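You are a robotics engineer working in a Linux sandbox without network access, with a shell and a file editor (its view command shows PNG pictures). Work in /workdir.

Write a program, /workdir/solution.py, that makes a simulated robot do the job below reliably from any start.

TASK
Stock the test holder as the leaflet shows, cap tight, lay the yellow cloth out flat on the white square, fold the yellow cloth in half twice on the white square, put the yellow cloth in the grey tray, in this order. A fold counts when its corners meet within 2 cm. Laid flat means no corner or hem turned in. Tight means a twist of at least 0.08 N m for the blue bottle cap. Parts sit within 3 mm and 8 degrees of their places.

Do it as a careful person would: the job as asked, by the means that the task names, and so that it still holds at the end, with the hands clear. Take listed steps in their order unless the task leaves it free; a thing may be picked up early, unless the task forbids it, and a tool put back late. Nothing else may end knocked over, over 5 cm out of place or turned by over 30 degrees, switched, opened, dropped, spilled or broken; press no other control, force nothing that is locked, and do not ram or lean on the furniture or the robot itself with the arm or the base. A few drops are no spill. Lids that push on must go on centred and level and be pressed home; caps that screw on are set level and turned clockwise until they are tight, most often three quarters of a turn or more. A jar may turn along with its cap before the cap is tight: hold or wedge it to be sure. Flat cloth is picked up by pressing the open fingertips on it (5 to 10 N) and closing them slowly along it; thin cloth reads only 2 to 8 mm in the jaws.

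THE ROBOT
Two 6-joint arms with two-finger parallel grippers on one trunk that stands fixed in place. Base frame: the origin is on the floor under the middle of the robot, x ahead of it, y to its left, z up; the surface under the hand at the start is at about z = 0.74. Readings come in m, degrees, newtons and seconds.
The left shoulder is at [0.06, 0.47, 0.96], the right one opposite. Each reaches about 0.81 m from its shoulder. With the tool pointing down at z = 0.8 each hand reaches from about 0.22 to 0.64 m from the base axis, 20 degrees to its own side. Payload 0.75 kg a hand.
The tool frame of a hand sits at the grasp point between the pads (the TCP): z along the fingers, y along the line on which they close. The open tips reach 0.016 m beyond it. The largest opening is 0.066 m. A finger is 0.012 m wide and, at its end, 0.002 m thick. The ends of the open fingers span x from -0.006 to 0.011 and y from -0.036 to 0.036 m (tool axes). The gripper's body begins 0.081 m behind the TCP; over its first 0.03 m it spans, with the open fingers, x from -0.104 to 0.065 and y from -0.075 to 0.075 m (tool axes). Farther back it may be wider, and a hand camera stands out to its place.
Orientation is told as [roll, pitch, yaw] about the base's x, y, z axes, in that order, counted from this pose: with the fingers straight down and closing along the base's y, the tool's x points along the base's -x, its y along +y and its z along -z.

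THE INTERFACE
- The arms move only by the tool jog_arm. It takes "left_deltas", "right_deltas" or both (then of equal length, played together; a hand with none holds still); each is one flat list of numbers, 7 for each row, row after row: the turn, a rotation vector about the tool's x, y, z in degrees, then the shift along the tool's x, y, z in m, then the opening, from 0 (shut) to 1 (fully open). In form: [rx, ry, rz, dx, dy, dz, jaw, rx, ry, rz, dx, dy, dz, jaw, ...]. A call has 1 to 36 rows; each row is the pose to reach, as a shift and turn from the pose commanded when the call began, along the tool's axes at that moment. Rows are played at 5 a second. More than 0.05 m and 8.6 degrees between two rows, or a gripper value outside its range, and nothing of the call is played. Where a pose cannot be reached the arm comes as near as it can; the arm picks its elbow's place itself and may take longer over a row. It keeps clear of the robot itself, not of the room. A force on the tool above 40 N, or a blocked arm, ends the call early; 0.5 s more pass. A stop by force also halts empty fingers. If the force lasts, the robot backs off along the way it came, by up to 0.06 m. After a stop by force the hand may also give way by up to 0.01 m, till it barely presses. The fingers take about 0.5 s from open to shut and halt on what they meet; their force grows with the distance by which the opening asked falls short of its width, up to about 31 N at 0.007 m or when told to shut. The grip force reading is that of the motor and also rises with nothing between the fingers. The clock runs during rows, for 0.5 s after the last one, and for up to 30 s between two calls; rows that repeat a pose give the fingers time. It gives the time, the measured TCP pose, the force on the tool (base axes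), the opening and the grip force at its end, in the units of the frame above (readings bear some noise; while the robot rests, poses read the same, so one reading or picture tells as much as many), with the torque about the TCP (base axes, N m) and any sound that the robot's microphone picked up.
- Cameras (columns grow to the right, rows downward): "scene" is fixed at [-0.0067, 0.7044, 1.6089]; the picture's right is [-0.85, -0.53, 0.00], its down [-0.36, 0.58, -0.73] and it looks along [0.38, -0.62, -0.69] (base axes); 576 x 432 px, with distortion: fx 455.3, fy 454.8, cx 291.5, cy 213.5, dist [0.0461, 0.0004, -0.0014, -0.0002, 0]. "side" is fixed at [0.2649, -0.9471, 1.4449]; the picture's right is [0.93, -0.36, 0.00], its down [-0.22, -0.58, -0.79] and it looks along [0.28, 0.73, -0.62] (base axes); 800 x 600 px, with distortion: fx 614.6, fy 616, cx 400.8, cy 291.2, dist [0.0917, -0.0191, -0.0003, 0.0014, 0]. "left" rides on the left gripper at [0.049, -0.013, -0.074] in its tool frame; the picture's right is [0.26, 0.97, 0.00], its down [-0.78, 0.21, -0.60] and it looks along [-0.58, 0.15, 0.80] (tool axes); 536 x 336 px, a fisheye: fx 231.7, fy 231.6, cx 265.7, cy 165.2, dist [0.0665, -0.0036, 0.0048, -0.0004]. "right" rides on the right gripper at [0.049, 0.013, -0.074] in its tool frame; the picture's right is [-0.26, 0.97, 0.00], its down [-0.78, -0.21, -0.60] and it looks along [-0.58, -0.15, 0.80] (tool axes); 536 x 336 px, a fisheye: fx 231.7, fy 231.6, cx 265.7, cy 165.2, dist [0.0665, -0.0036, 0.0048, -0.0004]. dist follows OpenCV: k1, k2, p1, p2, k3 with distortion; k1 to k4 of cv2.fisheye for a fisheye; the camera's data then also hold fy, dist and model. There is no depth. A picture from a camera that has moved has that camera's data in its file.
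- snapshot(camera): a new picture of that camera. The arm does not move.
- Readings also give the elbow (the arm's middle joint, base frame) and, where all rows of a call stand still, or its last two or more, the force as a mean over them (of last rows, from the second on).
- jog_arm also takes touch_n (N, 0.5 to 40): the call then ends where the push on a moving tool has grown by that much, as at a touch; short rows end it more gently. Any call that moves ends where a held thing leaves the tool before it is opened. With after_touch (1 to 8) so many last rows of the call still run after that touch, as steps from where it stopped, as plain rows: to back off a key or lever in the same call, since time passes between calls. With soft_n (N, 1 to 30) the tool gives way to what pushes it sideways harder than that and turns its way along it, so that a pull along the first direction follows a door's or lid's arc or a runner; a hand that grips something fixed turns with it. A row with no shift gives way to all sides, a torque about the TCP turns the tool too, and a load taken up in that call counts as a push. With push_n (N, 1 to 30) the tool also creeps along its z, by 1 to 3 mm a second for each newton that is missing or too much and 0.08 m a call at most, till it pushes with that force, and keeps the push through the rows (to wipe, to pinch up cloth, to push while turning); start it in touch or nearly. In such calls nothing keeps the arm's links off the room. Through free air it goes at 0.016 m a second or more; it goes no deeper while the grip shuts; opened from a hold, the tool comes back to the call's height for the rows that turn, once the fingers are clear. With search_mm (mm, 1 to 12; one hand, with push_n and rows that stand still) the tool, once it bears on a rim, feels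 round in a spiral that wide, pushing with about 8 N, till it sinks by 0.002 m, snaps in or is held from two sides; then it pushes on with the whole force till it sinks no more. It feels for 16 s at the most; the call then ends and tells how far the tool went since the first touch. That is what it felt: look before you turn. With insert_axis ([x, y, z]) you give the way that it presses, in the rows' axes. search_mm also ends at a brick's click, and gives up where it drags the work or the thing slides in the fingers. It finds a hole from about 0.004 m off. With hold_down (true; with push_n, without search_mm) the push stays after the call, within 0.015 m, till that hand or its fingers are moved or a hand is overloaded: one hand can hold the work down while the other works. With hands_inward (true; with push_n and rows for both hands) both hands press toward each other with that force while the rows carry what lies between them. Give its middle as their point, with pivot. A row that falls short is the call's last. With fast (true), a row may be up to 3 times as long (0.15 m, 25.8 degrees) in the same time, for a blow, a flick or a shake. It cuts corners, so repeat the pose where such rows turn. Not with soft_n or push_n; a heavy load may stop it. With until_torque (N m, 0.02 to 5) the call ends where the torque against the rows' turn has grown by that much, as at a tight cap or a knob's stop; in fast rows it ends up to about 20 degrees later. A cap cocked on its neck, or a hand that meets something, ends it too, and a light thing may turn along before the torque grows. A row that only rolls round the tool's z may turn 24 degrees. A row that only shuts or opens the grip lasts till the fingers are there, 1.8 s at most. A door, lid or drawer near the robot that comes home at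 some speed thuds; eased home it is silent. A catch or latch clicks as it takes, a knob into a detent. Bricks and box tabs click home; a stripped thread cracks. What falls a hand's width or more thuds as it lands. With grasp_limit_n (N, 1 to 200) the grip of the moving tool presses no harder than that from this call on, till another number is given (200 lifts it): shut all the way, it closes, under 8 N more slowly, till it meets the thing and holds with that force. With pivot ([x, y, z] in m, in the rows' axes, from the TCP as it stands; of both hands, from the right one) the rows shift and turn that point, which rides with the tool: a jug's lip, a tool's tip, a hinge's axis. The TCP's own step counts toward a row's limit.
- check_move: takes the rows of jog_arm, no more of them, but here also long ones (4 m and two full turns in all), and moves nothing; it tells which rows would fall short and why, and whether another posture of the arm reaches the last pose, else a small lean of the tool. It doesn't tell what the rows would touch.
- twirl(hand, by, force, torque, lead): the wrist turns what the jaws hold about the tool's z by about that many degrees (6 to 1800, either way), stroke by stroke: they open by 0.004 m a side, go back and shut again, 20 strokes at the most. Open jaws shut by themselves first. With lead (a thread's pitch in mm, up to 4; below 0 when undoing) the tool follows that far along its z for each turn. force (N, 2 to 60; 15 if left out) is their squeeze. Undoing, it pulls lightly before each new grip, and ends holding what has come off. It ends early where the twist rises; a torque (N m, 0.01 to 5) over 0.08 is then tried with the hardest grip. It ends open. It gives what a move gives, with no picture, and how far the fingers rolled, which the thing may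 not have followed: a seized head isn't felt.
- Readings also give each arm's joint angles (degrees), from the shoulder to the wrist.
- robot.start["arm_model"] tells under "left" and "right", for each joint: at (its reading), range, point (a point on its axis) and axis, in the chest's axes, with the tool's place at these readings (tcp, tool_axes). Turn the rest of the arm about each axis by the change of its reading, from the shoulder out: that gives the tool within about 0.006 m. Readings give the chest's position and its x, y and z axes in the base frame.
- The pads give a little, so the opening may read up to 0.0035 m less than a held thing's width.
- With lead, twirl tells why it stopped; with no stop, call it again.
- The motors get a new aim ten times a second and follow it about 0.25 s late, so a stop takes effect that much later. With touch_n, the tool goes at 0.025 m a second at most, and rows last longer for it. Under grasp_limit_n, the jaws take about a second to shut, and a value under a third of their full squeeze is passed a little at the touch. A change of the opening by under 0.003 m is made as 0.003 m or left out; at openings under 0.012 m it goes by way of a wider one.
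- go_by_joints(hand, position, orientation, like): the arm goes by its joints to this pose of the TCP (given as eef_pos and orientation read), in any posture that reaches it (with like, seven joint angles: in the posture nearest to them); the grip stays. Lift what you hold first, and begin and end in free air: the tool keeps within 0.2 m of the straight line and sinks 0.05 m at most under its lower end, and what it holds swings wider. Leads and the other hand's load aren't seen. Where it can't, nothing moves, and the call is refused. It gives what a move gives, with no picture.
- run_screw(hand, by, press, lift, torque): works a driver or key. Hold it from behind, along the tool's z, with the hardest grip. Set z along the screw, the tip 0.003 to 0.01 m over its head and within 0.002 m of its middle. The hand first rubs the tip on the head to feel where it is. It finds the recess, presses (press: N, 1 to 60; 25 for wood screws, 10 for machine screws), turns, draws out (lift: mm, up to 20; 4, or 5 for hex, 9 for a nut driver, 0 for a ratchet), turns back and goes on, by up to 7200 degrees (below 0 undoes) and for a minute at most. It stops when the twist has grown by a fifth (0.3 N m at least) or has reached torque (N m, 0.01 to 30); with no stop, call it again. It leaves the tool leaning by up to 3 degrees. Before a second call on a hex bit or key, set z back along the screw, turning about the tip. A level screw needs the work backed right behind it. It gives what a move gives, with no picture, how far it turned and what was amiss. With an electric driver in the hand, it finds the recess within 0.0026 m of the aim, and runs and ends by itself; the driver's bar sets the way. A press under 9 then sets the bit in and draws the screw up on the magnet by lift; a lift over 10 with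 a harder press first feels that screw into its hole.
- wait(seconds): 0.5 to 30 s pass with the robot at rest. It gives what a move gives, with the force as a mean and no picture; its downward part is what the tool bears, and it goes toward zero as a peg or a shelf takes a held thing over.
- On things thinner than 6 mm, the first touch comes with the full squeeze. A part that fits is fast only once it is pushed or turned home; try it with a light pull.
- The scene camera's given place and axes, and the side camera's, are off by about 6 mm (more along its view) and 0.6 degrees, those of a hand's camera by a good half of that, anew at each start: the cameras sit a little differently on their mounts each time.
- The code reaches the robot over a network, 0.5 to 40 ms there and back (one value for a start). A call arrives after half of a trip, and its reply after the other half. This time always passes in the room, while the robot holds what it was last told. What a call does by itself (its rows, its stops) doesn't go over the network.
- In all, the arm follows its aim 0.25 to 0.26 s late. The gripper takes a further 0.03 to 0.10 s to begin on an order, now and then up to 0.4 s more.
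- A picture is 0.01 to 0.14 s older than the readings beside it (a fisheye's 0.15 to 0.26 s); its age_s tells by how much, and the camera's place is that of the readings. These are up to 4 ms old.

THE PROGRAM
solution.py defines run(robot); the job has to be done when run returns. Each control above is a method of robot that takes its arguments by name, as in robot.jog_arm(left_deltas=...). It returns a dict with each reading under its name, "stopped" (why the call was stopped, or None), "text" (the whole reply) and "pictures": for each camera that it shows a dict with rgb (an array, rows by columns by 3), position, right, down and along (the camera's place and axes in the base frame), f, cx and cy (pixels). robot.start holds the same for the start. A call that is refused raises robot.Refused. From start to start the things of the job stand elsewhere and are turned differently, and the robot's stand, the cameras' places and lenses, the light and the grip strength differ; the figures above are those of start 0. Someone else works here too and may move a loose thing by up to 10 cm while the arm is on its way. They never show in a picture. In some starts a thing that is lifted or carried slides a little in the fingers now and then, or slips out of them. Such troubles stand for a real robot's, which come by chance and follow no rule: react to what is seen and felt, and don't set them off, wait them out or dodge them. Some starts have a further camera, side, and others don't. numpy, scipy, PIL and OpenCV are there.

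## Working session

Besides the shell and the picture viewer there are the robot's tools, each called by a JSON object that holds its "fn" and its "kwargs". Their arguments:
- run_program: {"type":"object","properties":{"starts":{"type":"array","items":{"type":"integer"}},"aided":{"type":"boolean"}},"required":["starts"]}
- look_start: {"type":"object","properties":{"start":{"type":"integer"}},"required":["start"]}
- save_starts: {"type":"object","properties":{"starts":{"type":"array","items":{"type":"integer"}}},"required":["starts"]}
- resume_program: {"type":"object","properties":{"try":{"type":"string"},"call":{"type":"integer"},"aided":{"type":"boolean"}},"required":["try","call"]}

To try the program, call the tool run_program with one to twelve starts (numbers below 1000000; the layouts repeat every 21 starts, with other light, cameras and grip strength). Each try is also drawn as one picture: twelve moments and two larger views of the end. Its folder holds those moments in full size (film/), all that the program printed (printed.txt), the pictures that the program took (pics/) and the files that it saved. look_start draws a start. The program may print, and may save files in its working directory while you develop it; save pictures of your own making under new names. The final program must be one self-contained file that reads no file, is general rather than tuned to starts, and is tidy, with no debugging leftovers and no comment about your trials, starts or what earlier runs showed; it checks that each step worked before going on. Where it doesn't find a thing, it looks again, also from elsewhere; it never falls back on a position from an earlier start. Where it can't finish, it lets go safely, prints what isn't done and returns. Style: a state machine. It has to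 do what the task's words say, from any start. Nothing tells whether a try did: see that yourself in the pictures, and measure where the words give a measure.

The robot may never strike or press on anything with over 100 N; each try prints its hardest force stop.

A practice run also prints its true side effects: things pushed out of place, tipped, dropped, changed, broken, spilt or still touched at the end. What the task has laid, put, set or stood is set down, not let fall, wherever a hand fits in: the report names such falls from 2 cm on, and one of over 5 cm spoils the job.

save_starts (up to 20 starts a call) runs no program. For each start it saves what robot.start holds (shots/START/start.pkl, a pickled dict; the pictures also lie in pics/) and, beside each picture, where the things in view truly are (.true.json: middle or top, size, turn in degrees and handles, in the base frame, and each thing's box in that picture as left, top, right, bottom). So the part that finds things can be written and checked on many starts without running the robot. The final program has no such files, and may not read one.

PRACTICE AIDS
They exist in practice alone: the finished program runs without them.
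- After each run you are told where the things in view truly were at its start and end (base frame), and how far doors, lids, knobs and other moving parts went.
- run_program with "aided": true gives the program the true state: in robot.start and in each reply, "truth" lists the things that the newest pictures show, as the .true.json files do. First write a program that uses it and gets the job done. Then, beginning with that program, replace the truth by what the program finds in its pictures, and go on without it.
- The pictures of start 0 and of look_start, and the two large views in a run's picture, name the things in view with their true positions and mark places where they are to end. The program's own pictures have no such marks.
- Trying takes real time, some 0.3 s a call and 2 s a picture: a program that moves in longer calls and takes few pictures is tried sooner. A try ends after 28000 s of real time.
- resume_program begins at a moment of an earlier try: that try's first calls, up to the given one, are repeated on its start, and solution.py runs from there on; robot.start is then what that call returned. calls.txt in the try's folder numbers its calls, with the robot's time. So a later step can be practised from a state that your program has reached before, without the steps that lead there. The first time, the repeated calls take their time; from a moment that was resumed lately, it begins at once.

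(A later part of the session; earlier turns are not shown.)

```bash
cd /workdir; cat src/i_cloth.py
```

```text
# ---------------------------------------------------------------- seeing the cloth

CLOTH_GRID = Grid([0.18, -0.72], [0.76, 0.54], 0.002)
CLOTH_SIDE = 0.25


def flat(heading):
    return toward(heading)[:2]


class Tip:
    """A pointed place of the cloth's outline, and how much it differs from a corner that lies flat."""

    def __init__(self, point, inward, oddness):
        self.point, self.inward, self.oddness = point, inward, oddness


class Outline:
    """The cloth as seen from above."""

    def __init__(self, views, z):
        grid = CLOTH_GRID
        yellow, seen = np.ones(grid.shape, np.float32), np.zeros(grid.shape, bool)
        for view in views:
            sees, rgb = grid.look(view, z)
            yellow[sees] = np.minimum(yellow[sees], likeness("cloth", rgb))
            seen |= sees
        patches, count = ndimage.label(ndimage.binary_opening((yellow > 0.5) & seen, np.ones((3, 3))))
        sizes = np.bincount(patches.ravel())[1:]
        if not count or sizes.max() * grid.cell ** 2 < 0.003:
            raise Moved("the cloth is not to be seen")
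        self.mask = ndimage.binary_fill_holes(ndimage.binary_closing(patches == 1 + sizes.argmax(), iterations=2))
        self.whole = seen[ndimage.binary_dilation(self.mask, iterations=2)].mean() > 0.998
        self.measure()

    def measure(self):
        grid = CLOTH_GRID
        self.share, self.centre = self.mask.sum() * (grid.cell / CLOTH_SIDE) ** 2, grid.xy[self.mask].mean(0)
        self.inside = (ndimage.distance_transform_edt(self.mask) - ndimage.distance_transform_edt(~self.mask)) * grid.cell
        border = max(cv2.findContours(self.mask.astype(np.uint8), cv2.RETR_EXTERNAL, cv2.CHAIN_APPROX_NONE)[0], key=len)
        self.border = border[:, 0] * grid.cell + grid.low
        self.box = cv2.boxPoints(cv2.minAreaRect(self.border.astype(np.float32))).astype(float)
        self.sides = norm(self.box[1:3] - self.box[:2]) + grid.cell
        self.gaps = norm(self.box[:, None] - self.border).min(1)
        self.tips = self.find_tips()

    def depth_at(self, X):
        return CLOTH_GRID.read(self.inside + 1, X) - 1

    def reach(self, point, heading):
        """How far the cloth goes on from a point."""
        steps = np.arange(0.0, 0.4, 0.001)
        return steps[np.argmax(self.depth_at(point + steps[:, None] * flat(heading)) < 0)]

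    def axis_near(self, heading):
        """The heading along a side of the cloth that comes nearest to a given one."""
        return heading + wrap(4 * (heading_of(self.box[1] - self.box[0]) - heading)) / 4

    def widths(self, heading):
        """The cloth's length along a heading, near its one side, in the middle and near its other side."""
        spots = [self.centre + flat(heading + side) * max(self.reach(self.centre, heading + side) - 0.025, 0) * abs(side) / 90
                 for side in (90, 0, -90)]
        return np.array([self.reach(spot, heading) + self.reach(spot, heading + 180) for spot in spots])

    def midway(self, point, heading):
        """The middle of the cloth on a line through a point."""
        return point + flat(heading) * (self.reach(point, heading) - self.reach(point, heading + 180)) / 2

    def find_tips(self):
        lengths = np.r_[0, np.cumsum(norm(np.diff(self.border, axis=0)))]
        border = np.stack([np.interp(np.arange(0, lengths[-1], 0.002), lengths, column) for column in self.border.T], 1)
        smooth, angles = ndimage.gaussian_filter1d(border, 1.0, axis=0, mode="wrap"), []
        for reach in (26, 13):
            back, ahead = (unit(np.roll(smooth, k, 0) - smooth) for k in (reach, -reach))
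            inward = unit(back + ahead)
            angles.append(np.where(self.depth_at(smooth + 0.008 * inward) > 0.002,
                                   np.degrees(np.arccos(np.clip(np.sum(back * ahead, 1), -1, 1))), 180))
        sharpest = (angles[1] == ndimage.minimum_filter1d(angles[1], 25, mode="wrap")) & (angles[1] < 150)
        return [Tip(border[k], inward[k], (abs(angles[0][k] - 93) + abs(angles[1][k] - 96)) / 40) for k in np.flatnonzero(sharpest)]

    def spot_near(self, point, closing, opening):
        """The place nearest to a point where both fingertips, closing along a heading, come down on cloth."""
        spots = CLOTH_GRID.xy[self.mask]
        spots = spots[norm(spots - point) < 0.08]
        half = flat(closing) * opening / 2
        good = np.minimum(self.depth_at(spots + half), self.depth_at(spots - half)) > 0.009
        return spots[good][np.argmin(norm(spots[good] - point))] if good.any() else None

    def hems(self, tried):
        """Pairs of tips that may be the ends of one hem, with a cost for each, the likeliest first.
        Tips at the places that have been tried count as less likely."""
        pairs = []
        for first, second in itertools.combinations(self.tips, 2):
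            span = second.point - first.point
            across = (self.border - first.point) @ unit([-span[1], span[0]])
            beyond = min(across.max(), -across.min())
            length = (norm(span) - CLOTH_SIDE) / (0.02 if norm(span) > CLOTH_SIDE else 0.1 - 0.08 * self.share)
            again = sum(norm(tip.point - xy) < 0.06 for tip in (first, second) for xy in tried)
            if norm(span) > 0.12:
                pairs.append((min(first.oddness, 2) + min(second.oddness, 2) + abs(length) + beyond / 0.02 + 1.2 * again, first, second))
        return sorted(pairs, key=lambda pair: pair[0])


# ---------------------------------------------------------------- handling the cloth

class Pinch:
    """Where a hand takes the cloth; its fingers close across the heading. `inward` leads to more of the cloth."""

    def __init__(self, hands, arm, spot, heading, inward):
        self.arm, self.spot, self.heading, self.inward = arm, spot, heading, at_height(unit(inward), 0.0)
        self.cost, self.pose = hands.pose(arm, hands.point(spot), heading, level=True)
        if self.pose and hands.place.clearance([self.pose], hands.OPENING, cloth=False)[0] < 0.004:
            self.cost, self.pose = np.inf, None


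class Hands:
    """Handles cloth, with one hand or with both side by side."""

    OPENING, PUSH, THINNEST = 0.046, 4.0, 0.001
    TIP, TIP_WIDTH = np.array([0.004, 0.0, 0.016]), 0.0085

    def __init__(self, place):
        self.place = place

    def point(self, xy, height=0.0):
        return at_height(xy, self.place.bench + height)

    def pose(self, arm, tip, heading, level):
        """The cost and the pose that bring the fingertips to a point, closing across a heading, at one height if `level`."""
        best, way = (np.inf, None), heading if level else arm.heading_to(tip)
        steepest = 52 + 32 * ramp(tip[2] - self.place.bench, 0.03, 0.12)
        for lean in np.arange(-40 if level else 0, steepest + 1, 2):
            R = tool_axes(way, lean, heading - way)
            if R[2, 0] > np.sin(np.radians(steepest - 11)) and steepest < 70:
                continue
            p = tip - R @ self.TIP + UP * abs(R[2, 0]) * self.TIP_WIDTH / 2
            q = arm.joints_for(p, R)
            cost = np.inf if q is None else arm.strain(q) + (lean / 45) ** 2 + 0.2 - 0.9 * R[:, 2] @ toward(arm.heading_to(tip))
            if cost < best[0]:
                best = cost, (p, R)
        return best

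    def tip(self, arm):
        p, R = arm.pose
        return p + R @ self.TIP

    def pinches(self, arm, outline, point, heading):
        """The ways to pinch the cloth near a point, the best first; it is best with the given heading."""
        ways = []
        for change in (0, 22, -22, 45, -45, 68, -68, 90):
            spot = outline.spot_near(point, heading + change + 90, self.OPENING)
            for flip in (0, 180) if spot is not None else ():
                ways.append(Pinch(self, arm, spot, heading + change + flip, spot - point))
                ways[-1].cost += abs(change) / 25 + (norm(spot - point) - self.OPENING / 2 - 0.01) / 0.02
        return sorted((pinch for pinch in ways if pinch.pose), key=lambda pinch: pinch.cost)

    def approach(self, poses, opening):
        """Take each hand to a pose, whichever has to go first."""
        for attempt in range(4):
            try:
                for arm in list(poses)[::(-1) ** attempt]:
                    self.place.travel(arm, poses[arm], opening=opening)
                return
            except Blocked:
                if attempt == 3:
                    raise
                if attempt > 0:
                    self.place.park_both()

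    def lead(self, ways, **options):
        """Lead the hands through their poses, and on to the last even if the cloth slips."""
        while not move(ways, **options):
            for arm in ways:
                arm.check_stop()
            arm, way = next(iter(ways.items()))
            nearest = int(np.argmin([norm(p - arm.pose[0]) for p, _ in way]))
            note("lead stopped", arm.reply["stopped"][8:40], [(a.opening, a.squeeze) for a in ways])
            ways = {arm: way[nearest:] for arm, way in ways.items()}

    def shift(self, poses, vector, **options):
        self.lead({arm: [(p + vector, R)] for arm, (p, R) in poses.items()}, **options)

    def nip(self, poses, opening):
        """Press the open fingertips on the cloth, close them slowly along it and lift them a little."""
        self.shift(poses, UP * 0.003, step=0.015)
        pushes = {arm: [arm.command_to_push(arm.joints_for(*pose, margin=-9.0), -UP * self.PUSH)] for arm, pose in poses.items()}
        play(pushes)
        before = [((arm.pose[0] - poses[arm][0]) * 1e3).round().astype(int).tolist() for arm in poses]
        while not play({arm: push * (1 + int(max(arm.opening for arm in poses) / 0.004)) for arm, push in pushes.items()}, 0.0):
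            for arm in poses:
                arm.check_stop()
                arm.jaw = arm.opening / arm.MAX_OPENING
        shut = [((arm.pose[0] - poses[arm][0]) * 1e3).round().astype(int).tolist() for arm in poses]
        self.shift(poses, UP * 0.012, step=0.006, rest=2)
        note("took", opening, before, shut, [(arm.hand[0], arm.opening) for arm in poses])

    def take(self, pinches, retry):
        """Pinch the cloth up with each hand; one that comes up empty may try again with a wider span."""
        poses = {pinch.arm: pinch.pose for pinch in pinches}
        if len(poses) == 1:
            self.place.park(self.place.other(*poses))
        self.approach({arm: (p + UP * 0.06, R) for arm, (p, R) in poses.items()}, self.OPENING)
        self.nip(poses, self.OPENING)
        for pinch in pinches if retry else ():
            arm, (p, R) = pinch.arm, pinch.pose
            if arm.opening < self.THINNEST and arm.joints_for(p + pinch.inward * 0.01, R) is not None:
                arm.move([(p + UP * 0.03, R)])
                arm.grip(self.OPENING + 0.012)
                self.nip({arm: (p + pinch.inward * 0.01, R)}, self.OPENING + 0.012)
        if min(arm.opening for arm in poses) < self.THINNEST:
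            self.open_out(poses)
            raise Moved("the fingers did not get hold of the cloth")

    def open_out(self, poses, ends=None):
        """Open the fingertips lightly pressed down, which flattens what they pinched; they may glide on meanwhile."""
        def at(share, *heights):
            return {arm: [(p + UP * height, R) for height in heights for p, R in [between(pose, (ends or poses)[arm], share)]]
                    for arm, pose in poses.items()}

        self.lead(at(0.0, -0.006), step=0.005)
        self.lead(at(0.15, -0.006), step=0.012, opening=0.014)
        self.lead(at(0.55, -0.006), step=0.006, rest=0 if ends else 4, opening=self.OPENING + 0.003)
        if ends:
            self.lead(at(1.0, -0.006), step=0.008)
        self.lead(at(0.9, 0.015, 0.06), step=0.02)

    def stretch(self):
        """Draw the hands apart until the cloth between them is taut. Gives their distance."""
        left, right = arms = self.place.arms
        poses, span = [arm.pose for arm in arms], self.tip(left) - self.tip(right)
        for more in np.arange(0.016, 0.33 - norm(span), 0.016):
            self.lead({arm: [(p + unit(span) * more * share, R)] for arm, (p, R), share in zip(arms, poses, (0.5, -0.5))})
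            short = norm(span) + more - norm(self.tip(left) - self.tip(right))
            if short > 0.011 or min(left.opening, right.opening) < self.THINNEST:
                break
        note("stretch", round(norm(span), 3), round(norm(self.tip(left) - self.tip(right)), 3), left.opening, right.opening)
        return norm(self.tip(left) - self.tip(right))

    def look(self, centre, z=0.003):
        """The cloth's outline, seen from both sides if it can be."""
        place, views, stands = self.place, [], {}
        for arm in place.arms:
            side = np.sign(arm.chain.shoulder[1])
            way = np.array([centre[0] - 0.08, centre[1] + 0.19 * side, 0.0]) - at_height(arm.chain.shoulder, 0.0)
            if norm(way) < 0.66:
                stands[arm] = at_height(arm.chain.shoulder + unit(way) * np.clip(norm(way), 0.28, 0.52), place.bench + 0.28)
            else:
                place.park(arm)
        for lean in (8, 32):
            self.approach({arm: (p, tool_axes(heading_of(centre - p[:2]) - 12 * np.sign(arm.chain.shoulder[1]), lean))
                           for arm, p in stands.items()}, Arm.MAX_OPENING)
            views += [place.look(arm) for arm in stands]
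        self.views = views
        return Outline(views, place.bench + z)


class Course:
    """A way to take the cloth with one hand or two, carry it, and lay it down so that it trails behind them.

    A station is the point between the hands, its height, and the share of the turn that they have made.
    """

    def __init__(self, hands, pinches, turn):
        self.hands, self.pinches, self.turn = hands, pinches, turn
        self.here = np.mean([pinch.spot for pinch in pinches], 0)
        self.width = 2 * norm(pinches[0].spot - self.here)
        self.cost = sum(pinch.cost for pinch in pinches) + abs(turn) / 100

    def ways(self, stations, width):
        """Each hand's poses at some stations, and the cost of the worst of them."""
        hands, ways, worst = self.hands, {pinch.arm: [] for pinch in self.pinches}, 0.0
        for (xy, height, share), pinch in itertools.product(stations, self.pinches):
            aside = about("z", self.turn * share) @ at_height(unit(pinch.spot - self.here), 0.0) * width / 2
            cost, pose = hands.pose(pinch.arm, hands.point(xy, height) + aside, pinch.heading + self.turn * share, height < 0.035)
            if pose is None:
                return None, np.inf
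            ways[pinch.arm].append(pose)
            worst = max(worst, cost)
        return ways, worst

    def works(self, ways, starts):
        """Whether the hands can go through their poses, clear of things and of each other."""
        if not ways or min(self.hands.place.clearance(way, self.hands.OPENING, cloth=False).min() for way in ways.values()) < 0.002:
            return False
        counts = np.max([arm.rows_needed(way, 0.05, starts[arm]) for arm, way in ways.items()], axis=0)
        paths = [arm.path_through(way, counts, starts[arm]) for arm, way in ways.items()]
        if any(path is None for path in paths):
            return False
        return len(ways) == 1 or min(Arm.gap_to(*ways, *pair) for pair in zip(*paths)) > 0.015

    def rate(self, stations, width=None):
        """Add the cost of going through some stations; it is endless where that cannot be done."""
        ways, cost = self.ways([(self.here, 0.001, 0.0)] + stations, width or self.width) if self.cost < np.inf else (None, 0)
        self.cost += cost if self.works(ways, {pinch.arm: pinch.pose for pinch in self.pinches}) else np.inf

    def follow(self, stations, width, step):
        self.hands.lead(self.ways(stations, width)[0], step=step)
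        if min(pinch.arm.opening for pinch in self.pinches) < self.hands.THINNEST:
            note("slipped")

    def poses_at(self, station, width):
        return {arm: way[0] for arm, way in self.ways([station], width)[0].items()}

    @staticmethod
    def best(courses, what, most=4):
        """The cheapest of the first few courses that can be run."""
        usable = list(itertools.islice((course for course in courses if course.cost < np.inf), most))
        if not usable:
            raise Failed(f"the hands find no way to {what}")
        return min(usable, key=lambda course: course.cost)


class Draw(Course):
    """Draws the cloth by its edge along a heading to a point. The strip beyond the fingers hangs down, so they
    stay above it, land with a step back, and open as they glide on: then it is not turned under."""

    GLIDE, BACK_STEP = 0.065, 0.012

    def landing(self, edge, heading, aside=0.0):
        self.way = flat(heading)
        self.end = edge - self.way * (self.hands.OPENING / 2 + 0.004)
        self.touch = self.end - self.way * self.GLIDE - [0.0, aside]
        return [(self.touch + self.way * self.BACK_STEP, 0.032, 1.0), (self.touch, 0.003, 1.0)]

    def glide_end(self):
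        return [(self.end, 0.0, 1.0)]

    def let_go(self, width):
        self.hands.open_out(self.poses_at((self.touch, 0.0, 1.0), width), self.poses_at(*self.glide_end(), width))


class Tow(Draw):
    """Draws the cloth over the bench by one tip, which also pulls it out to its length."""

    def __init__(self, hands, pinch, end):
        heading = heading_of(end - pinch.spot)
        super().__init__(hands, [pinch], np.clip(wrap(heading + 180 - heading_of(pinch.inward)), -45, 45))
        landing = self.landing(end, heading)
        run = self.touch - self.here
        self.stations = [(self.here, 0.04, 0.0), (self.here + 0.45 * run, np.clip(norm(run) / 2, 0.04, 0.1), 0.5)] + landing
        self.rate(self.stations + self.glide_end())

    @classmethod
    def plan(cls, hands, outline, goal, tried):
        way, options = unit(goal - outline.centre), []
        for arm, tip in itertools.product(hands.place.arms, outline.tips):
            end = goal + way * 0.15
            end = end - flat(arm.heading_to(end)) * max(arm.distance_to(end) - 0.66, 0)
            gain = min((tip.point - outline.centre) @ way, 0.1) + 0.5 * (end - goal) @ way
            cost = 0.3 * tip.oddness - gain / 0.02 + 2 * sum(norm(tip.point - xy) < 0.04 for xy in tried)
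            if arm.distance_to(tip.point) < 0.74 and (end - tip.point) @ way > 0.06:
                options += [(cost + pinch.cost, pinch, end) for pinch in hands.pinches(arm, outline, tip.point, heading_of(tip.inward) + 90)[:4]]
        return cls.best((cls(hands, pinch, end) for _, pinch, end in sorted(options, key=lambda option: option[0])), "get at the cloth", 1)

    def run(self):
        self.hands.take(self.pinches, retry=True)
        self.follow(self.stations, 0.0, 0.03)
        self.let_go(0.0)


class Lay(Draw):
    """Lifts the cloth by two tips, stretches it between the hands, and lays it down round a point."""

    HEIGHT = 0.27

    def __init__(self, hands, outline, pinches, middle):
        span = pinches[0].spot - pinches[1].spot
        super().__init__(hands, pinches, wrap(90 - heading_of(span)))
        heading = 180 if (outline.centre - self.here) @ flat(-self.turn) > 0 else 0
        aloft = np.array([middle[0] - 0.02, min(middle[1], 0.2)])
        self.rise = [(self.here, 0.05, 0.0), (0.7 * self.here + 0.3 * aloft, 0.16, 0.3), (aloft, self.HEIGHT - 0.02, 1.0)]
        for run, aside in ((0.26, 0.0), (0.24, 0.0), (0.23, 0.005), (0.22, 0.01), (0.21, 0.015)):
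            landing = self.landing(middle + flat(heading) * CLOTH_SIDE / 2, heading, aside)
            start = self.touch - self.way * run - [0.0, 2 * aside]
            start[0] = np.clip(start[0], 0.26, 0.61)
            self.fall = [(start, self.HEIGHT, 1.0), (start + self.way * 0.015, 0.205, 1.0)] + landing
            if self.ways(self.fall + [(self.touch + [0.0, 0.003], 0.0, 1.0)], max(self.width, 0.2))[0]:
                break
        self.rate(self.rise + self.fall + self.glide_end(), max(self.width, 0.2))

    @classmethod
    def plan(cls, hands, outline, tips, middle):
        options = []
        for ends in (tips, tips[::-1]):
            along = heading_of(ends[0].point - ends[1].point)
            if abs(wrap(90 - along)) < 125:
                options += itertools.product(*(hands.pinches(arm, outline, tip.point, along)[:5] for arm, tip in zip(hands.place.arms, ends)))
        options = [pair for pair in sorted(options, key=lambda pair: pair[0].cost + pair[1].cost)
                   if Arm.gap_to(*hands.place.arms, *(pinch.arm.joints_for(*pinch.pose) for pinch in pair)) > 0.02]
        return cls.best((cls(hands, outline, pair, middle) for pair in options[:10]), "lay the cloth down", 1)

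    def run(self):
        hands = self.hands
        hands.take(self.pinches, retry=True)
        self.follow(self.rise, self.width, 0.035)
        width = hands.stretch() + 0.002
        if not self.works(self.ways(self.fall + self.glide_end(), width)[0], {arm: arm.pose for arm in hands.place.arms}):
            width = max(self.width, 0.2)
        self.follow(self.fall[:-1], width, 0.028)
        self.follow(self.fall[-1:], width, 0.01)
        self.let_go(width)


class Fold(Course):
    """Lifts the cloth along its middle, so that its halves hang together, and lays them down along a heading."""

    def __init__(self, hands, pinches, turn, heading, edge):
        super().__init__(hands, pinches, turn)
        self.way, hang = flat(heading), CLOTH_SIDE / 2 - hands.OPENING / 2
        self.end = edge - self.way * hands.OPENING / 2
        start = self.end - self.way * (hang + 0.06)
        self.rise = [(self.here, 0.03, 0.0), (self.here, hang + 0.02, 0.0), (start, hang + 0.03, 1.0)]
        self.fall = [(self.end - self.way * 0.02, 0.024, 1.0), (self.end, 0.01, 1.0)]
        self.leave = [(self.end + self.way * ahead, height, 1.0) for ahead, height in ((0.01, 0.01), (0.028, 0.01), (0.028, 0.06))]
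        self.rate(self.rise + self.fall + self.leave)

    @classmethod
    def first(cls, hands, outline, middle):
        """Both hands take the ends of the fold line; the fold comes to lie toward the robot."""
        along, choices = outline.axis_near(0), []
        for arm, side in zip(hands.place.arms, (along + 90, along - 90)):
            spot = outline.midway(outline.centre + flat(side) * (outline.reach(outline.centre, side) - 0.025), along)
            spot = spot + flat(side) * (min(outline.reach(spot + flat(along) * hands.OPENING * half, side) for half in (0.5, -0.5)) - 0.013)
            choices.append([Pinch(hands, arm, spot, side + change + flip, -flat(side)) for change in (0, 8, -8, 16, -16) for flip in (0, 180)])
            for pinch in choices[-1]:
                pinch.cost += abs(wrap(2 * (pinch.heading - side))) / 24
        pairs = sorted(itertools.product(*choices), key=lambda pair: pair[0].cost + pair[1].cost)
        edge = middle - [CLOTH_SIDE / 2 - 0.005, 0.0]
        return cls.best((cls(hands, pair, -along, 180, edge) for pair in pairs[:12]), "fold the cloth", 2)

    @classmethod
    def second(cls, hands, outline, middle, inset):
        """One hand takes both layers, at some distance from the first fold; the new fold comes to lie to the right."""
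        along = outline.axis_near(90)
        spot = outline.midway(outline.centre, along)
        spot = spot + flat(along + 90) * (outline.reach(spot, along + 90) - inset)
        edge = np.array([spot[0], middle[1] - CLOTH_SIDE / 2 + 0.005])
        pinches = [Pinch(hands, arm, spot, along + side, flat(along - 90)) for arm in hands.place.arms for side in (90, -90)]
        return cls.best((cls(hands, [pinch], 90 - along, -90, edge) for pinch in pinches), "fold the cloth again")

    def run(self):
        hands = self.hands
        hands.take(self.pinches, retry=False)
        self.follow(self.rise, self.width + 0.004, 0.02)
        debug(hands, "hang")
        self.follow(self.fall, self.width + 0.004, 0.018)
        hands.lead(self.ways(self.leave[:1], self.width + 0.004)[0], opening=0.02)
        hands.lead(self.ways(self.leave[1:], self.width + 0.004)[0], step=0.012)


class Stow(Course):
    """Takes the folded cloth where its layers hang together, and lays it into the tray."""

    def __init__(self, hands, pinch, centre, length, heading):
        super().__init__(hands, [pinch], wrap(heading + 180 - heading_of(pinch.inward)))
        tray, ahead = hands.place.tray.origin[:2], norm(centre - pinch.spot)
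        hang, end = ahead + length / 2, tray + flat(heading) * (ahead + 0.003)
        start = end - flat(heading) * (hang + 0.006)
        self.carry = [(self.here, 0.03, 0.0), (self.here + 0.5 * (centre - self.here), hang * 0.7, 0.0),
                      (centre + [0.0, -0.05], hang + 0.07, 0.2), (start, hang + 0.07, 1.0)]
        self.fall = [(start, hang + 0.012, 1.0), (end - flat(heading) * 0.02, 0.034, 1.0), (end, 0.012, 1.0), (end, Tray.FLOOR + 0.003, 1.0)]
        self.rate(self.carry + self.fall)

    @classmethod
    def plan(cls, hands, outline, mode):
        along, options = outline.axis_near(0), []
        if mode == "corner":
            point = min(outline.box, key=lambda corner: corner @ flat(along + 45))
            inward, length = along + 45, norm(outline.sides)
        else:
            point = outline.centre + flat(along - 90) * outline.reach(outline.centre, along - 90)
            inward, length = along + 90, outline.sides.mean()
        steps = point + np.arange(0.0, 0.07, 0.001)[:, None] * flat(inward)
        half = flat(inward + 90) * hands.OPENING / 2
        spot = steps[np.argmax(np.minimum(outline.depth_at(steps + half), outline.depth_at(steps - half)) > 0.012)]
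        yaw = heading_of(hands.place.tray.axes[:, 0]) + inward - along
        for arm, change, flip in itertools.product(hands.place.arms, (0, -15, 15), (0, 180)):
            pinch = Pinch(hands, arm, spot, inward + change + flip, flat(inward))
            pinch.cost += abs(change) / 15
            options += [(pinch, yaw + quarter) for quarter in (0, 90, 180, 270) if pinch.pose and arm.distance_to(hands.place.tray.origin) < 0.62]
        options.sort(key=lambda option: option[0].cost + abs(wrap(option[1] + 180 - inward)) / 100)
        return cls.best((cls(hands, pinch, outline.box.mean(0), length, heading) for pinch, heading in options), "reach the tray")

    def run(self):
        self.hands.take(self.pinches, retry=False)
        self.follow(self.carry, 0.0, 0.025)
        debug(self.hands, "hang")
        self.follow(self.fall[:-1], 0.0, 0.018)
        self.hands.open_out(self.poses_at(self.fall[-1], 0.0))
```

```bash
cd /workdir; cat exp/c4.py exp/c5.py exp/c7.py exp/c8.py exp/cl0.py exp/c1.py exp/ses.py exp/rec.py
```

```text
P=eval(open('/workdir/exp/par.txt').read())
def wsnap(H,arm,label,more=True):
    rb=H.place.robot; rb.tag=label; rb.snapshot(camera=arm.hand); rb.tag=''
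    if more: debug(H,label)
    print('      tip',(H.tip(arm)*1e3).round(),arm.opening,arm.force.round(1))
def edge_pose(H,arm,xy,height,inward,tilt,flip=None):
    best=min(((*H.pose(arm,H.point(xy,height),inward+s,True),s) for s in ((90,-90) if flip is None else (flip,))),key=lambda o:o[0])
    (p,R),tip=best[1],H.point(xy,height); T=rotation(toward(inward-90)*np.radians(tilt))
    return (tip+T@(p-tip),T@R),best[2]
def edge_take(H,arm,edge,inward,a,b,tilt,push,side,travel):
    way=flat(inward); spot=edge+way*(b-a)/2; pose,flip=edge_pose(H,arm,spot,0.0,inward,tilt); op=a+b
    H.place.park(H.place.other(arm)); H.approach({arm:(pose[0]+UP*0.06,pose[1])},op)
    H.shift({arm:pose},UP*0.005,step=0.015); arm.aim(H.TIP,at_height(spot,0))
    q=arm.joints_for(*pose); play({arm:[arm.command_to_push(q,-UP*push)]}); wsnap(H,arm,'down',False); print('      want',spot*1e3)
    n=int(op/0.004)+1; cmds=[arm.command_to_push(arm.joints_for(pose[0]+toward(inward)*op/2*travel*min((k+2)/n,1),pose[1]),-UP*push+toward(inward)*side) for k in range(n)]
    ok=play({arm:cmds+cmds[-1:]*1},0.0)
    while not ok:
        print('      stop',arm.reply['stopped'],arm.opening); arm.jaw=arm.opening/arm.MAX_OPENING; ok=play({arm:cmds[-1:]*(1+int(arm.opening/0.004))},0.0)
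    wsnap(H,arm,'shut',False)
    return H.tip(arm)[:2],flip
def flip_fold(rb,H,O):
    arm=H.place.arms[0]; along=O.axis_near(-90); way=flat(along)
    mid=O.midway(O.centre,along+90)+flat(along+90)*P['off']; edge=mid-way*O.reach(mid,along+180); far=mid+way*O.reach(mid,along)
    here,flip=edge_take(H,arm,edge,along,P['a'],P['b'],P['tilt'],P['push'],P['side'],P['travel'])
    at=lambda s,h:edge_pose(H,arm,edge+way*s,h,along,0,flip)[0]
    L=norm(far-edge); s0=(here-edge)@way; r=L/2-P['b']+P['slack']
    arc=lambda d:at(L/2-r*np.cos(np.radians(d)),max(r*np.sin(np.radians(d)),0.004))
    H.lead({arm:[at(s0,0.012),arc(30),arc(45)]},step=0.012); wsnap(H,arm,'45')
    H.lead({arm:[arc(65),arc(90),arc(115),arc(135)]},step=0.015); wsnap(H,arm,'135')
    H.lead({arm:[at(L/2+r+P['over'],0.04),at(L/2+r+P['end'],0.006)]},step=0.01); wsnap(H,arm,'180')
    H.lead({arm:[at(L/2+r+P['end']+0.008,0.006)]},opening=0.016); wsnap(H,arm,'open',False)
    H.lead({arm:[at(L+0.01,0.006),at(L+0.015,0.06)]},step=0.008)
    return see(rb,H,(far+mid)/2)
def main(rb):
    W=session(rb); clear_all(W); H=Hands(W); print(P)
    O=see(rb,H,W.square.origin[:2]-[0.05,0])
    flip_fold(rb,H,O)
def cached_outline(rb,H,c):
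    st=re.search(r'start(\d+)',os.getcwd()).group(1); f=f'/workdir/cal/o{st}_{round(H.place.arms[0].reply["t"])}.pkl'
    if os.path.exists(f):
        O=Outline.__new__(Outline); O.mask=pickle.load(open(f,'rb')); O.whole=True; O.measure(); return O
    O=see(rb,H,c); pickle.dump(O.mask,open(f,'wb')); return O
def test_pinch(H,arm,edge,inward,a,b,tilt,push,side,travel,tilt2=None,stages=3,scoop=0.0,lift=0.05):
    way=flat(inward); spot=edge+way*(b-a)/2; op=a+b; tilt2=tilt if tilt2 is None else tilt2
    flip=edge_pose(H,arm,spot,0.0,inward,tilt)[1]
    def at(s):
        t=tilt+(tilt2-tilt)*s; o=op*(1-s)
        return edge_pose(H,arm,spot+way*(op/2*travel*s+scoop*min(s*10,1)),max(o/2*np.sin(np.radians(t)),0.001),inward,t,flip)[0]
    pose=at(0); H.approach({arm:(pose[0]+UP*0.06,pose[1])},op)
    H.shift({arm:pose},UP*0.005,step=0.015); arm.aim(H.TIP,at_height(spot,0))
    play({arm:[arm.command_to_push(arm.joints_for(*pose),-UP*push)]}); print('      want',spot*1e3); wsnap(H,arm,'down',False)
    cmd=lambda s:arm.command_to_push(arm.joints_for(*at(s)),-UP*push+toward(inward)*side)
    if scoop: play({arm:[cmd(s) for s in np.linspace(0.01,0.1,6)]}); wsnap(H,arm,'scoop',False)
    for k in range(stages):
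        n=int(op/0.004/stages)+1; cmds=[cmd(max((k+(j+1)/n)/stages,0.1*(scoop>0))) for j in range(n)]; goal=op*(1-(k+1)/stages)
        ok=play({arm:cmds},goal)
        while not ok:
            print('      stop',arm.reply['stopped'],arm.opening); arm.jaw=arm.opening/arm.MAX_OPENING; ok=play({arm:cmds[-1:]*(1+int((arm.opening-goal)/0.004))},goal)
        wsnap(H,arm,f'close{k}',False)
    p,R=arm.pose; H.lead({arm:[(p+UP*0.012,R),(p+UP*lift+toward(inward)*0.02,R)]},step=0.012); wsnap(H,arm,'up')
    H.lead({arm:[(p+UP*0.004-toward(inward)*0.005,R)]},step=0.02); arm.grip(0.04); H.lead({arm:[(p+UP*0.08,R)]}); H.place.park(arm)
def main(rb):
    W=session(rb); clear_all(W); H=Hands(W)
    O=cached_outline(rb,H,W.square.origin[:2]-[0.05,0])
    for arm,along,Q in zip(W.arms,(O.axis_near(-90),O.axis_near(90)),P):
        print(Q); Q=dict(Q); mid=O.midway(O.centre,0)+flat(0)*Q.pop('off'); edge=mid-flat(along)*O.reach(mid,along+180)
        W.park(W.other(arm)); test_pinch(H,arm,edge,along,**Q)
def scrape2(H,arm,edge,inward,a,b,d,push,side,travel=1.0,flip=None,stages=1,least=0.009):
    way=flat(inward); spot=edge+way*(b-a)/2; op=a+b
    flip=edge_pose(H,arm,spot,0.0,inward,5,flip)[1]
    def at(s):
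        t=np.degrees(np.arcsin(d/max(op*(1-s)+0.002,least)))
        return edge_pose(H,arm,spot+way*(op/2*travel*s),d/2,inward,t,flip)[0]
    pose=at(0); H.place.park(H.place.other(arm)); H.approach({arm:(pose[0]+UP*0.06,pose[1])},op)
    H.shift({arm:pose},UP*0.004,step=0.015)
    play({arm:[arm.command_to_push(arm.joints_for(*pose),-UP*push)]})
    tilt=lambda:round(np.degrees(np.arcsin(abs(arm.pose[1][2,1]))),2)
    print('      want',spot*1e3,H.tip(arm)*1e3,'tilt',tilt(),np.degrees(np.arcsin(abs(pose[1][2,1]))).round(2),'lean',angle_between(pose[1][:,2],-UP))
    cmd=lambda s:arm.command_to_push(arm.joints_for(*at(s)),-UP*push+toward(inward)*side)
    for k in range(stages):
        end=(k+1)/stages
        while not play({arm:[cmd(s) for s in np.linspace(1-arm.opening/op,end,2+int((arm.opening-op*(1-end))/0.004))[1:]]+[cmd(end)]*(end==1)},op*(1-end)):
            print('      stop',arm.opening); arm.jaw=arm.opening/arm.MAX_OPENING
        print('      tilt',tilt()); wsnap(H,arm,f'close{k}',False)
    return H.tip(arm)[:2],flip
def heights(H,arm,spots):
    for k,xy in enumerate(spots):
        pose=H.pose(arm,H.point(xy),0,True)[1]
        if not k: H.approach({arm:(pose[0]+UP*0.06,pose[1])},0.004)
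        H.shift({arm:pose},UP*0.008); play({arm:[arm.command_to_push(arm.joints_for(*pose),-UP*4)]*2}); p,R=arm.pose
        print('   height',(min((p+R@[x,0,0.016])[2] for x in (-0.0005,0.008))*1e3).round(2),H.tip(arm)*1e3,arm.force); H.shift({arm:pose},UP*0.012)
def main(rb):
    W=session(rb); clear_all(W); H=Hands(W)
    O=cached_outline(rb,H,W.square.origin[:2]-[0.05,0])
    if P[0].pop('measure',0): heights(H,W.arms[0],[O.centre+[x,0.05] for x in (0.085,0.045,0.08,0.04)])
    for arm,along,Q in zip(W.arms,(O.axis_near(-90),O.axis_near(90)),P):
        print(Q); Q=dict(Q); mid=O.midway(O.centre,0)+flat(0)*Q.pop('off'); edge=mid-flat(along)*O.reach(mid,along+180)
        scrape2(H,arm,edge,along,**Q)
        p,R=arm.pose; H.lead({arm:[(p+UP*0.012,R),(p+UP*0.05+toward(along)*0.005,R)]},step=0.012); wsnap(H,arm,'up')
        H.lead({arm:[(p+UP*0.006-toward(along)*0.01,R)]},step=0.02); arm.grip(0.04); H.lead({arm:[(p+UP*0.08,R)]}); H.place.park(arm)
def flip_fold(rb,H,O):
    arm=H.place.arms[0]; along=O.axis_near(-90); way=flat(along)
    mid=O.midway(O.centre,along+90)+flat(along+90)*P['off']; edge=mid-way*O.reach(mid,along+180); far=mid+way*O.reach(mid,along)
    here,flip=scrape2(H,arm,edge,along,*[P[k] for k in 'a b d push side travel'.split()])
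    at=lambda s,h,t=0:edge_pose(H,arm,edge+way*s,h,along,t,flip)[0]
    L=norm(far-edge); s0=(here-edge)@way; e=L-P['b']+P['end']; t3=P['tilt3']; print('   s0',s0,'L',L)
    H.lead({arm:[at(s0,0.012,12),at(0.07,0.06,12),at(L/2,0.08,10)]},step=0.015)
    H.lead({arm:[at(e-0.04,0.055,t3),at(e-0.008,0.022,t3),at(e,P['low'],t3)]},step=0.012); wsnap(H,arm,'180')
    H.lead({arm:[at(e+P['drift'],P['low'],t3)]},opening=P['open']); wsnap(H,arm,'open')
    H.lead({arm:[at(e+P['sweep'],P['sweep_h'],t3)]},step=0.008); wsnap(H,arm,'swept')
    H.lead({arm:[at(e+P['sweep'],0.07)]},step=0.02)
    return see(rb,H,(far+mid)/2)
def main(rb):
    W=session(rb); clear_all(W); H=Hands(W); print(P)
    flip_fold(rb,H,cached_outline(rb,H,W.square.origin[:2]-[0.05,0]))
def note(*a): print('    ',*a)
def ctruth(rb):
    c=thing(rb,'yellow cloth')
    return (c['lies_open'],c['top_z'],(np.array(c['own_corners'])*1e3).round().astype(int).tolist()) if c else None
def see(rb,H,c,z=0.003):
    rb.tag='cloth'; O=H.look(c,z)
    if not O.whole: O=H.look(O.centre,z)
    rb.tag=''; a=O.axis_near(0)
    print(len(rb.log),H.place.arms[0].reply['t'],'area',round(O.share,2),O.whole,O.centre,round(a),(O.widths(a)*1e3).round(),(O.widths(a+90)*1e3).round(),'gaps',(O.gaps*1e3).round(),'\n    true',ctruth(rb))
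    g=CLOTH_GRID; tot=np.zeros(g.shape+(3,)); w=np.zeros(g.shape)
    for v in H.views:
        seen,rgb=g.look(v,H.place.bench+.003); k=(0.3/norm(at_height(g.xy[seen],.74)-v.t))**8; tot[seen]+=rgb*k[:,None]; w[seen]+=k
    H.shot=dict(im=np.clip(tot/(w[...,None]+1e-9),0,255).astype(np.uint8),border=O.border,tips=[(t.point,t.oddness) for t in O.tips],centre=O.centre,area=O.share,true=thing(rb,'yellow cloth'),call=len(rb.log),marks=[],mask=O.mask)
    SHOTS.append(H.shot); pickle.dump(SHOTS,open('shots.pkl','wb'))
    return O
SHOTS=[]
def clear_all(W):
    W.loose=[b for b in W.loose if b.middle[1]<-0.17 or b.middle[0]>0.66]; W.heap=W.heap*0
def debug(H,label=''):
    rb=H.place.robot; rb.tag=label; rb.snapshot(camera='side' if 'side' in rb.start['pictures'] else 'scene'); rb.tag=''; print('   ',label,len(rb.log),ctruth(rb))
def mark(H,C):
    print('  ',type(C).__name__,round(C.cost,1),[(p.arm.hand[0],p.spot,round(wrap(p.heading))) for p in C.pinches],'turn',round(C.turn),'way',getattr(C,'way',''))
    H.shot['marks']+=[(p.spot,p.heading) for p in C.pinches]; pickle.dump(SHOTS,open('shots.pkl','wb')); return C
def is_flat(O):
    a=O.axis_near(0); w=np.r_[O.widths(a),O.widths(a+90)]
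    return w.min()>0.238 and w.max()<0.268 and O.gaps.max()<0.016
def aim_of(H):
    W=H.place; sq=W.square.origin[:2]; R=W.arms[1]
    for s in np.linspace(0,1,5):
        m=sq-s*np.array([0.02,0.022])
        if H.pose(R,H.point(m-[0,0.1]),90,True)[1]: break
    return m
def spread_step(H,O,home,aim,tried):
    best=None
    for cost,a,b in O.hems(tried)[:5]:
        if best and cost>best[0]-1 or cost>7: break
        for goal in [aim]*int(cost<2.2 and O.share>0.7)+[home]:
            try: L=Lay.plan(H,O,(a,b),goal)
            except Failed: print('   no lay',round(cost,1),a.point,b.point,goal); continue
            total=cost+L.cost*0.4-(goal is aim)*0.5
            if not best or total<best[0]: best=total,L,goal,cost
            break
    if best and (norm(O.centre-home)<0.13 or O.share>0.6): print('   hem cost',round(best[3],1)); return best[1],best[2]
    return Tow.plan(H,O,home,tried),home
def cloth_job(rb,W,c,inset,mode,most=7):
    H=Hands(W); sq=W.square.origin[:2]; aim=aim_of(H); home=np.array([min(sq[0],0.45),min(sq[1]-0.05,0.04)]); tried=[]
    print('aim',aim,'home',home,inset,mode); O=see(rb,H,c)
    for k in range(most):
        if is_flat(O) and np.abs(O.centre-aim).max()<0.02: break
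        nxt=O.centre
        try:
            C,goal=spread_step(H,O,home,aim,tried); tried+=[p.spot for p in C.pinches]; mark(H,C).run(); nxt=goal; tried=[H.tip(p.arm)[:2] for p in C.pinches]
        except Failed as e: print('FAILED',repr(e))
        O=see(rb,H,nxt)
    for plan,nxt in ((lambda:Fold.first(H,O,aim),aim-[0.06,0]),(lambda:Fold.second(H,O,aim,inset),aim-0.06),(lambda:Stow.plan(H,O,mode),W.tray.origin[:2])):
        for k in range(3):
            try: mark(H,plan()).run(); break
            except Moved as e: print('FAILED',repr(e)); O=see(rb,H,O.centre)
        O=see(rb,H,nxt)
def main(rb):
    W=session(rb); c=np.mean(BENCH_GRID.xy[W.heap>0.005],0); clear_all(W)
    st=int(re.search(r'start(\d+)',os.getcwd()).group(1)); k=[5,26,47,68,9,30].index(st) if st in (5,26,47,68,9,30) else st
    cloth_job(rb,W,c,[0.06,0.04,0.02][k%3],['corner','edge'][k%2],6)
import os,re,sys,time
def session(rb):
    """dev: a workplace, surveyed or taken from the cache"""
    sys.stdout=open('out.txt','w',buffering=1)
    st=int(re.search(r'start(\d+)',os.getcwd()).group(1)); f=f'/workdir/cal/w{st}.pkl'
    if os.path.exists(f):
        c=pickle.load(open(f,'rb')); rb.start=c['start']; W=Workplace(rb); W.estimate.x,W.estimate.cov=c['x'],c['cov']; W.calibrated=True
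        for a in W.arms: a.offsets=W.estimate[a.hand+' joints']
        W.bench,W.clutter,W.heap=c['bench'],c['clutter'],c['heap']
        W.holder,W.tray,W.square=[k(*v) for k,v in zip((Holder,Tray,Square),c['fix'])]
        W.loose=[Body({s.name:s for s in GRIP_HEIGHT}[n],f_,a_) for n,f_,a_ in c['loose']]
        W.clutter=np.where((BENCH_GRID.xy[...,1]>W.square.origin[1])&(BENCH_GRID.xy[...,0]<0.72),np.minimum(W.clutter,0.065),W.clutter)
        r=rb.wait(seconds=0.5)
        for a in W.arms: a.read(r,astray=True); a.jaw=float(np.clip(a.opening/0.066,0,1)) if a.squeeze<3 else 0.0
    else:
        W=Workplace(rb); rb.tag='survey'; W.survey(W.look_round()); rb.tag=''
        s=dict(rb.start)
        pickle.dump(dict(start=s,x=W.estimate.x,cov=W.estimate.cov,bench=W.bench,clutter=W.clutter,heap=W.heap,fix=[(k.origin,k.axes) for k in (W.holder,W.tray,W.square)],loose=[(b.shape.name,b.foot,b.axis) for b in W.loose]),open(f,'wb'))
    print('start',st,'bench',round(W.bench,4),[(b.shape.name,b.middle.round(3).tolist()) for b in W.loose])
    return W
def thing(rb,name):
    r=[t for t in rb.truth or [] if t['name']==name]
    return r[0] if r else None
NAMES={'bottle':'cleaner bottle','loupe':'black loupe','cap':'blue bottle cap','cell':'green test cell','brush':'orange brush'}
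def true_of(rb,b):
    r=[t for t in rb.truth or [] if t['name']==NAMES[b.shape.name]]
    if not r: return None
    t=min(r,key=lambda t:norm(t['centre']-b.middle)); return t['centre'],t['tilt'],t['yaw'],t['foot_top_z']
def show(a,label=''):
    r=a.reply; p,R=a.pose
    print('  ',label,'t',r['t'],'p',(p*1e3).round(1),'F',a.force.round(1),'open',a.opening,'gf',a.squeeze,r['stopped'] or '')
import pickle, traceback
np.set_printoptions(precision=3,suppress=True,linewidth=190)
class Rec:
    """dev only: records all calls"""
    def __init__(s,robot):
        s._r=robot; s.start=robot.start; s.Refused=robot.Refused; s.log=[]; s.tag=''; s.truth=robot.start.get('truth')
    def __getattr__(s,name):
        f=getattr(s._r,name)
        def call(**kw):
            try: r=f(**kw)
            except s.Refused as e:
                s.log.append((name,kw,{'refused':str(e)},s.tag)); raise
            q=dict(r); q['pictures']={c:{k:(cv2.imencode('.png',v)[1] if k=='rgb' else v) for k,v in p.items()} for c,p in r.get('pictures',{}).items()}
            if name!='snapshot' and not q['pictures']: q.pop('truth',None)
            if r.get('truth'): s.truth=r['truth']
            s.log.append((name,kw,q,s.tag)); return r
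        return call
    def save(s): pickle.dump((s.start,s.log),open('log.pkl','wb'))
def run(robot):
    rb=Rec(robot)
    try: main(rb)
    except Exception: traceback.print_exc(file=__import__('sys').stdout)
    finally: rb.save()
```

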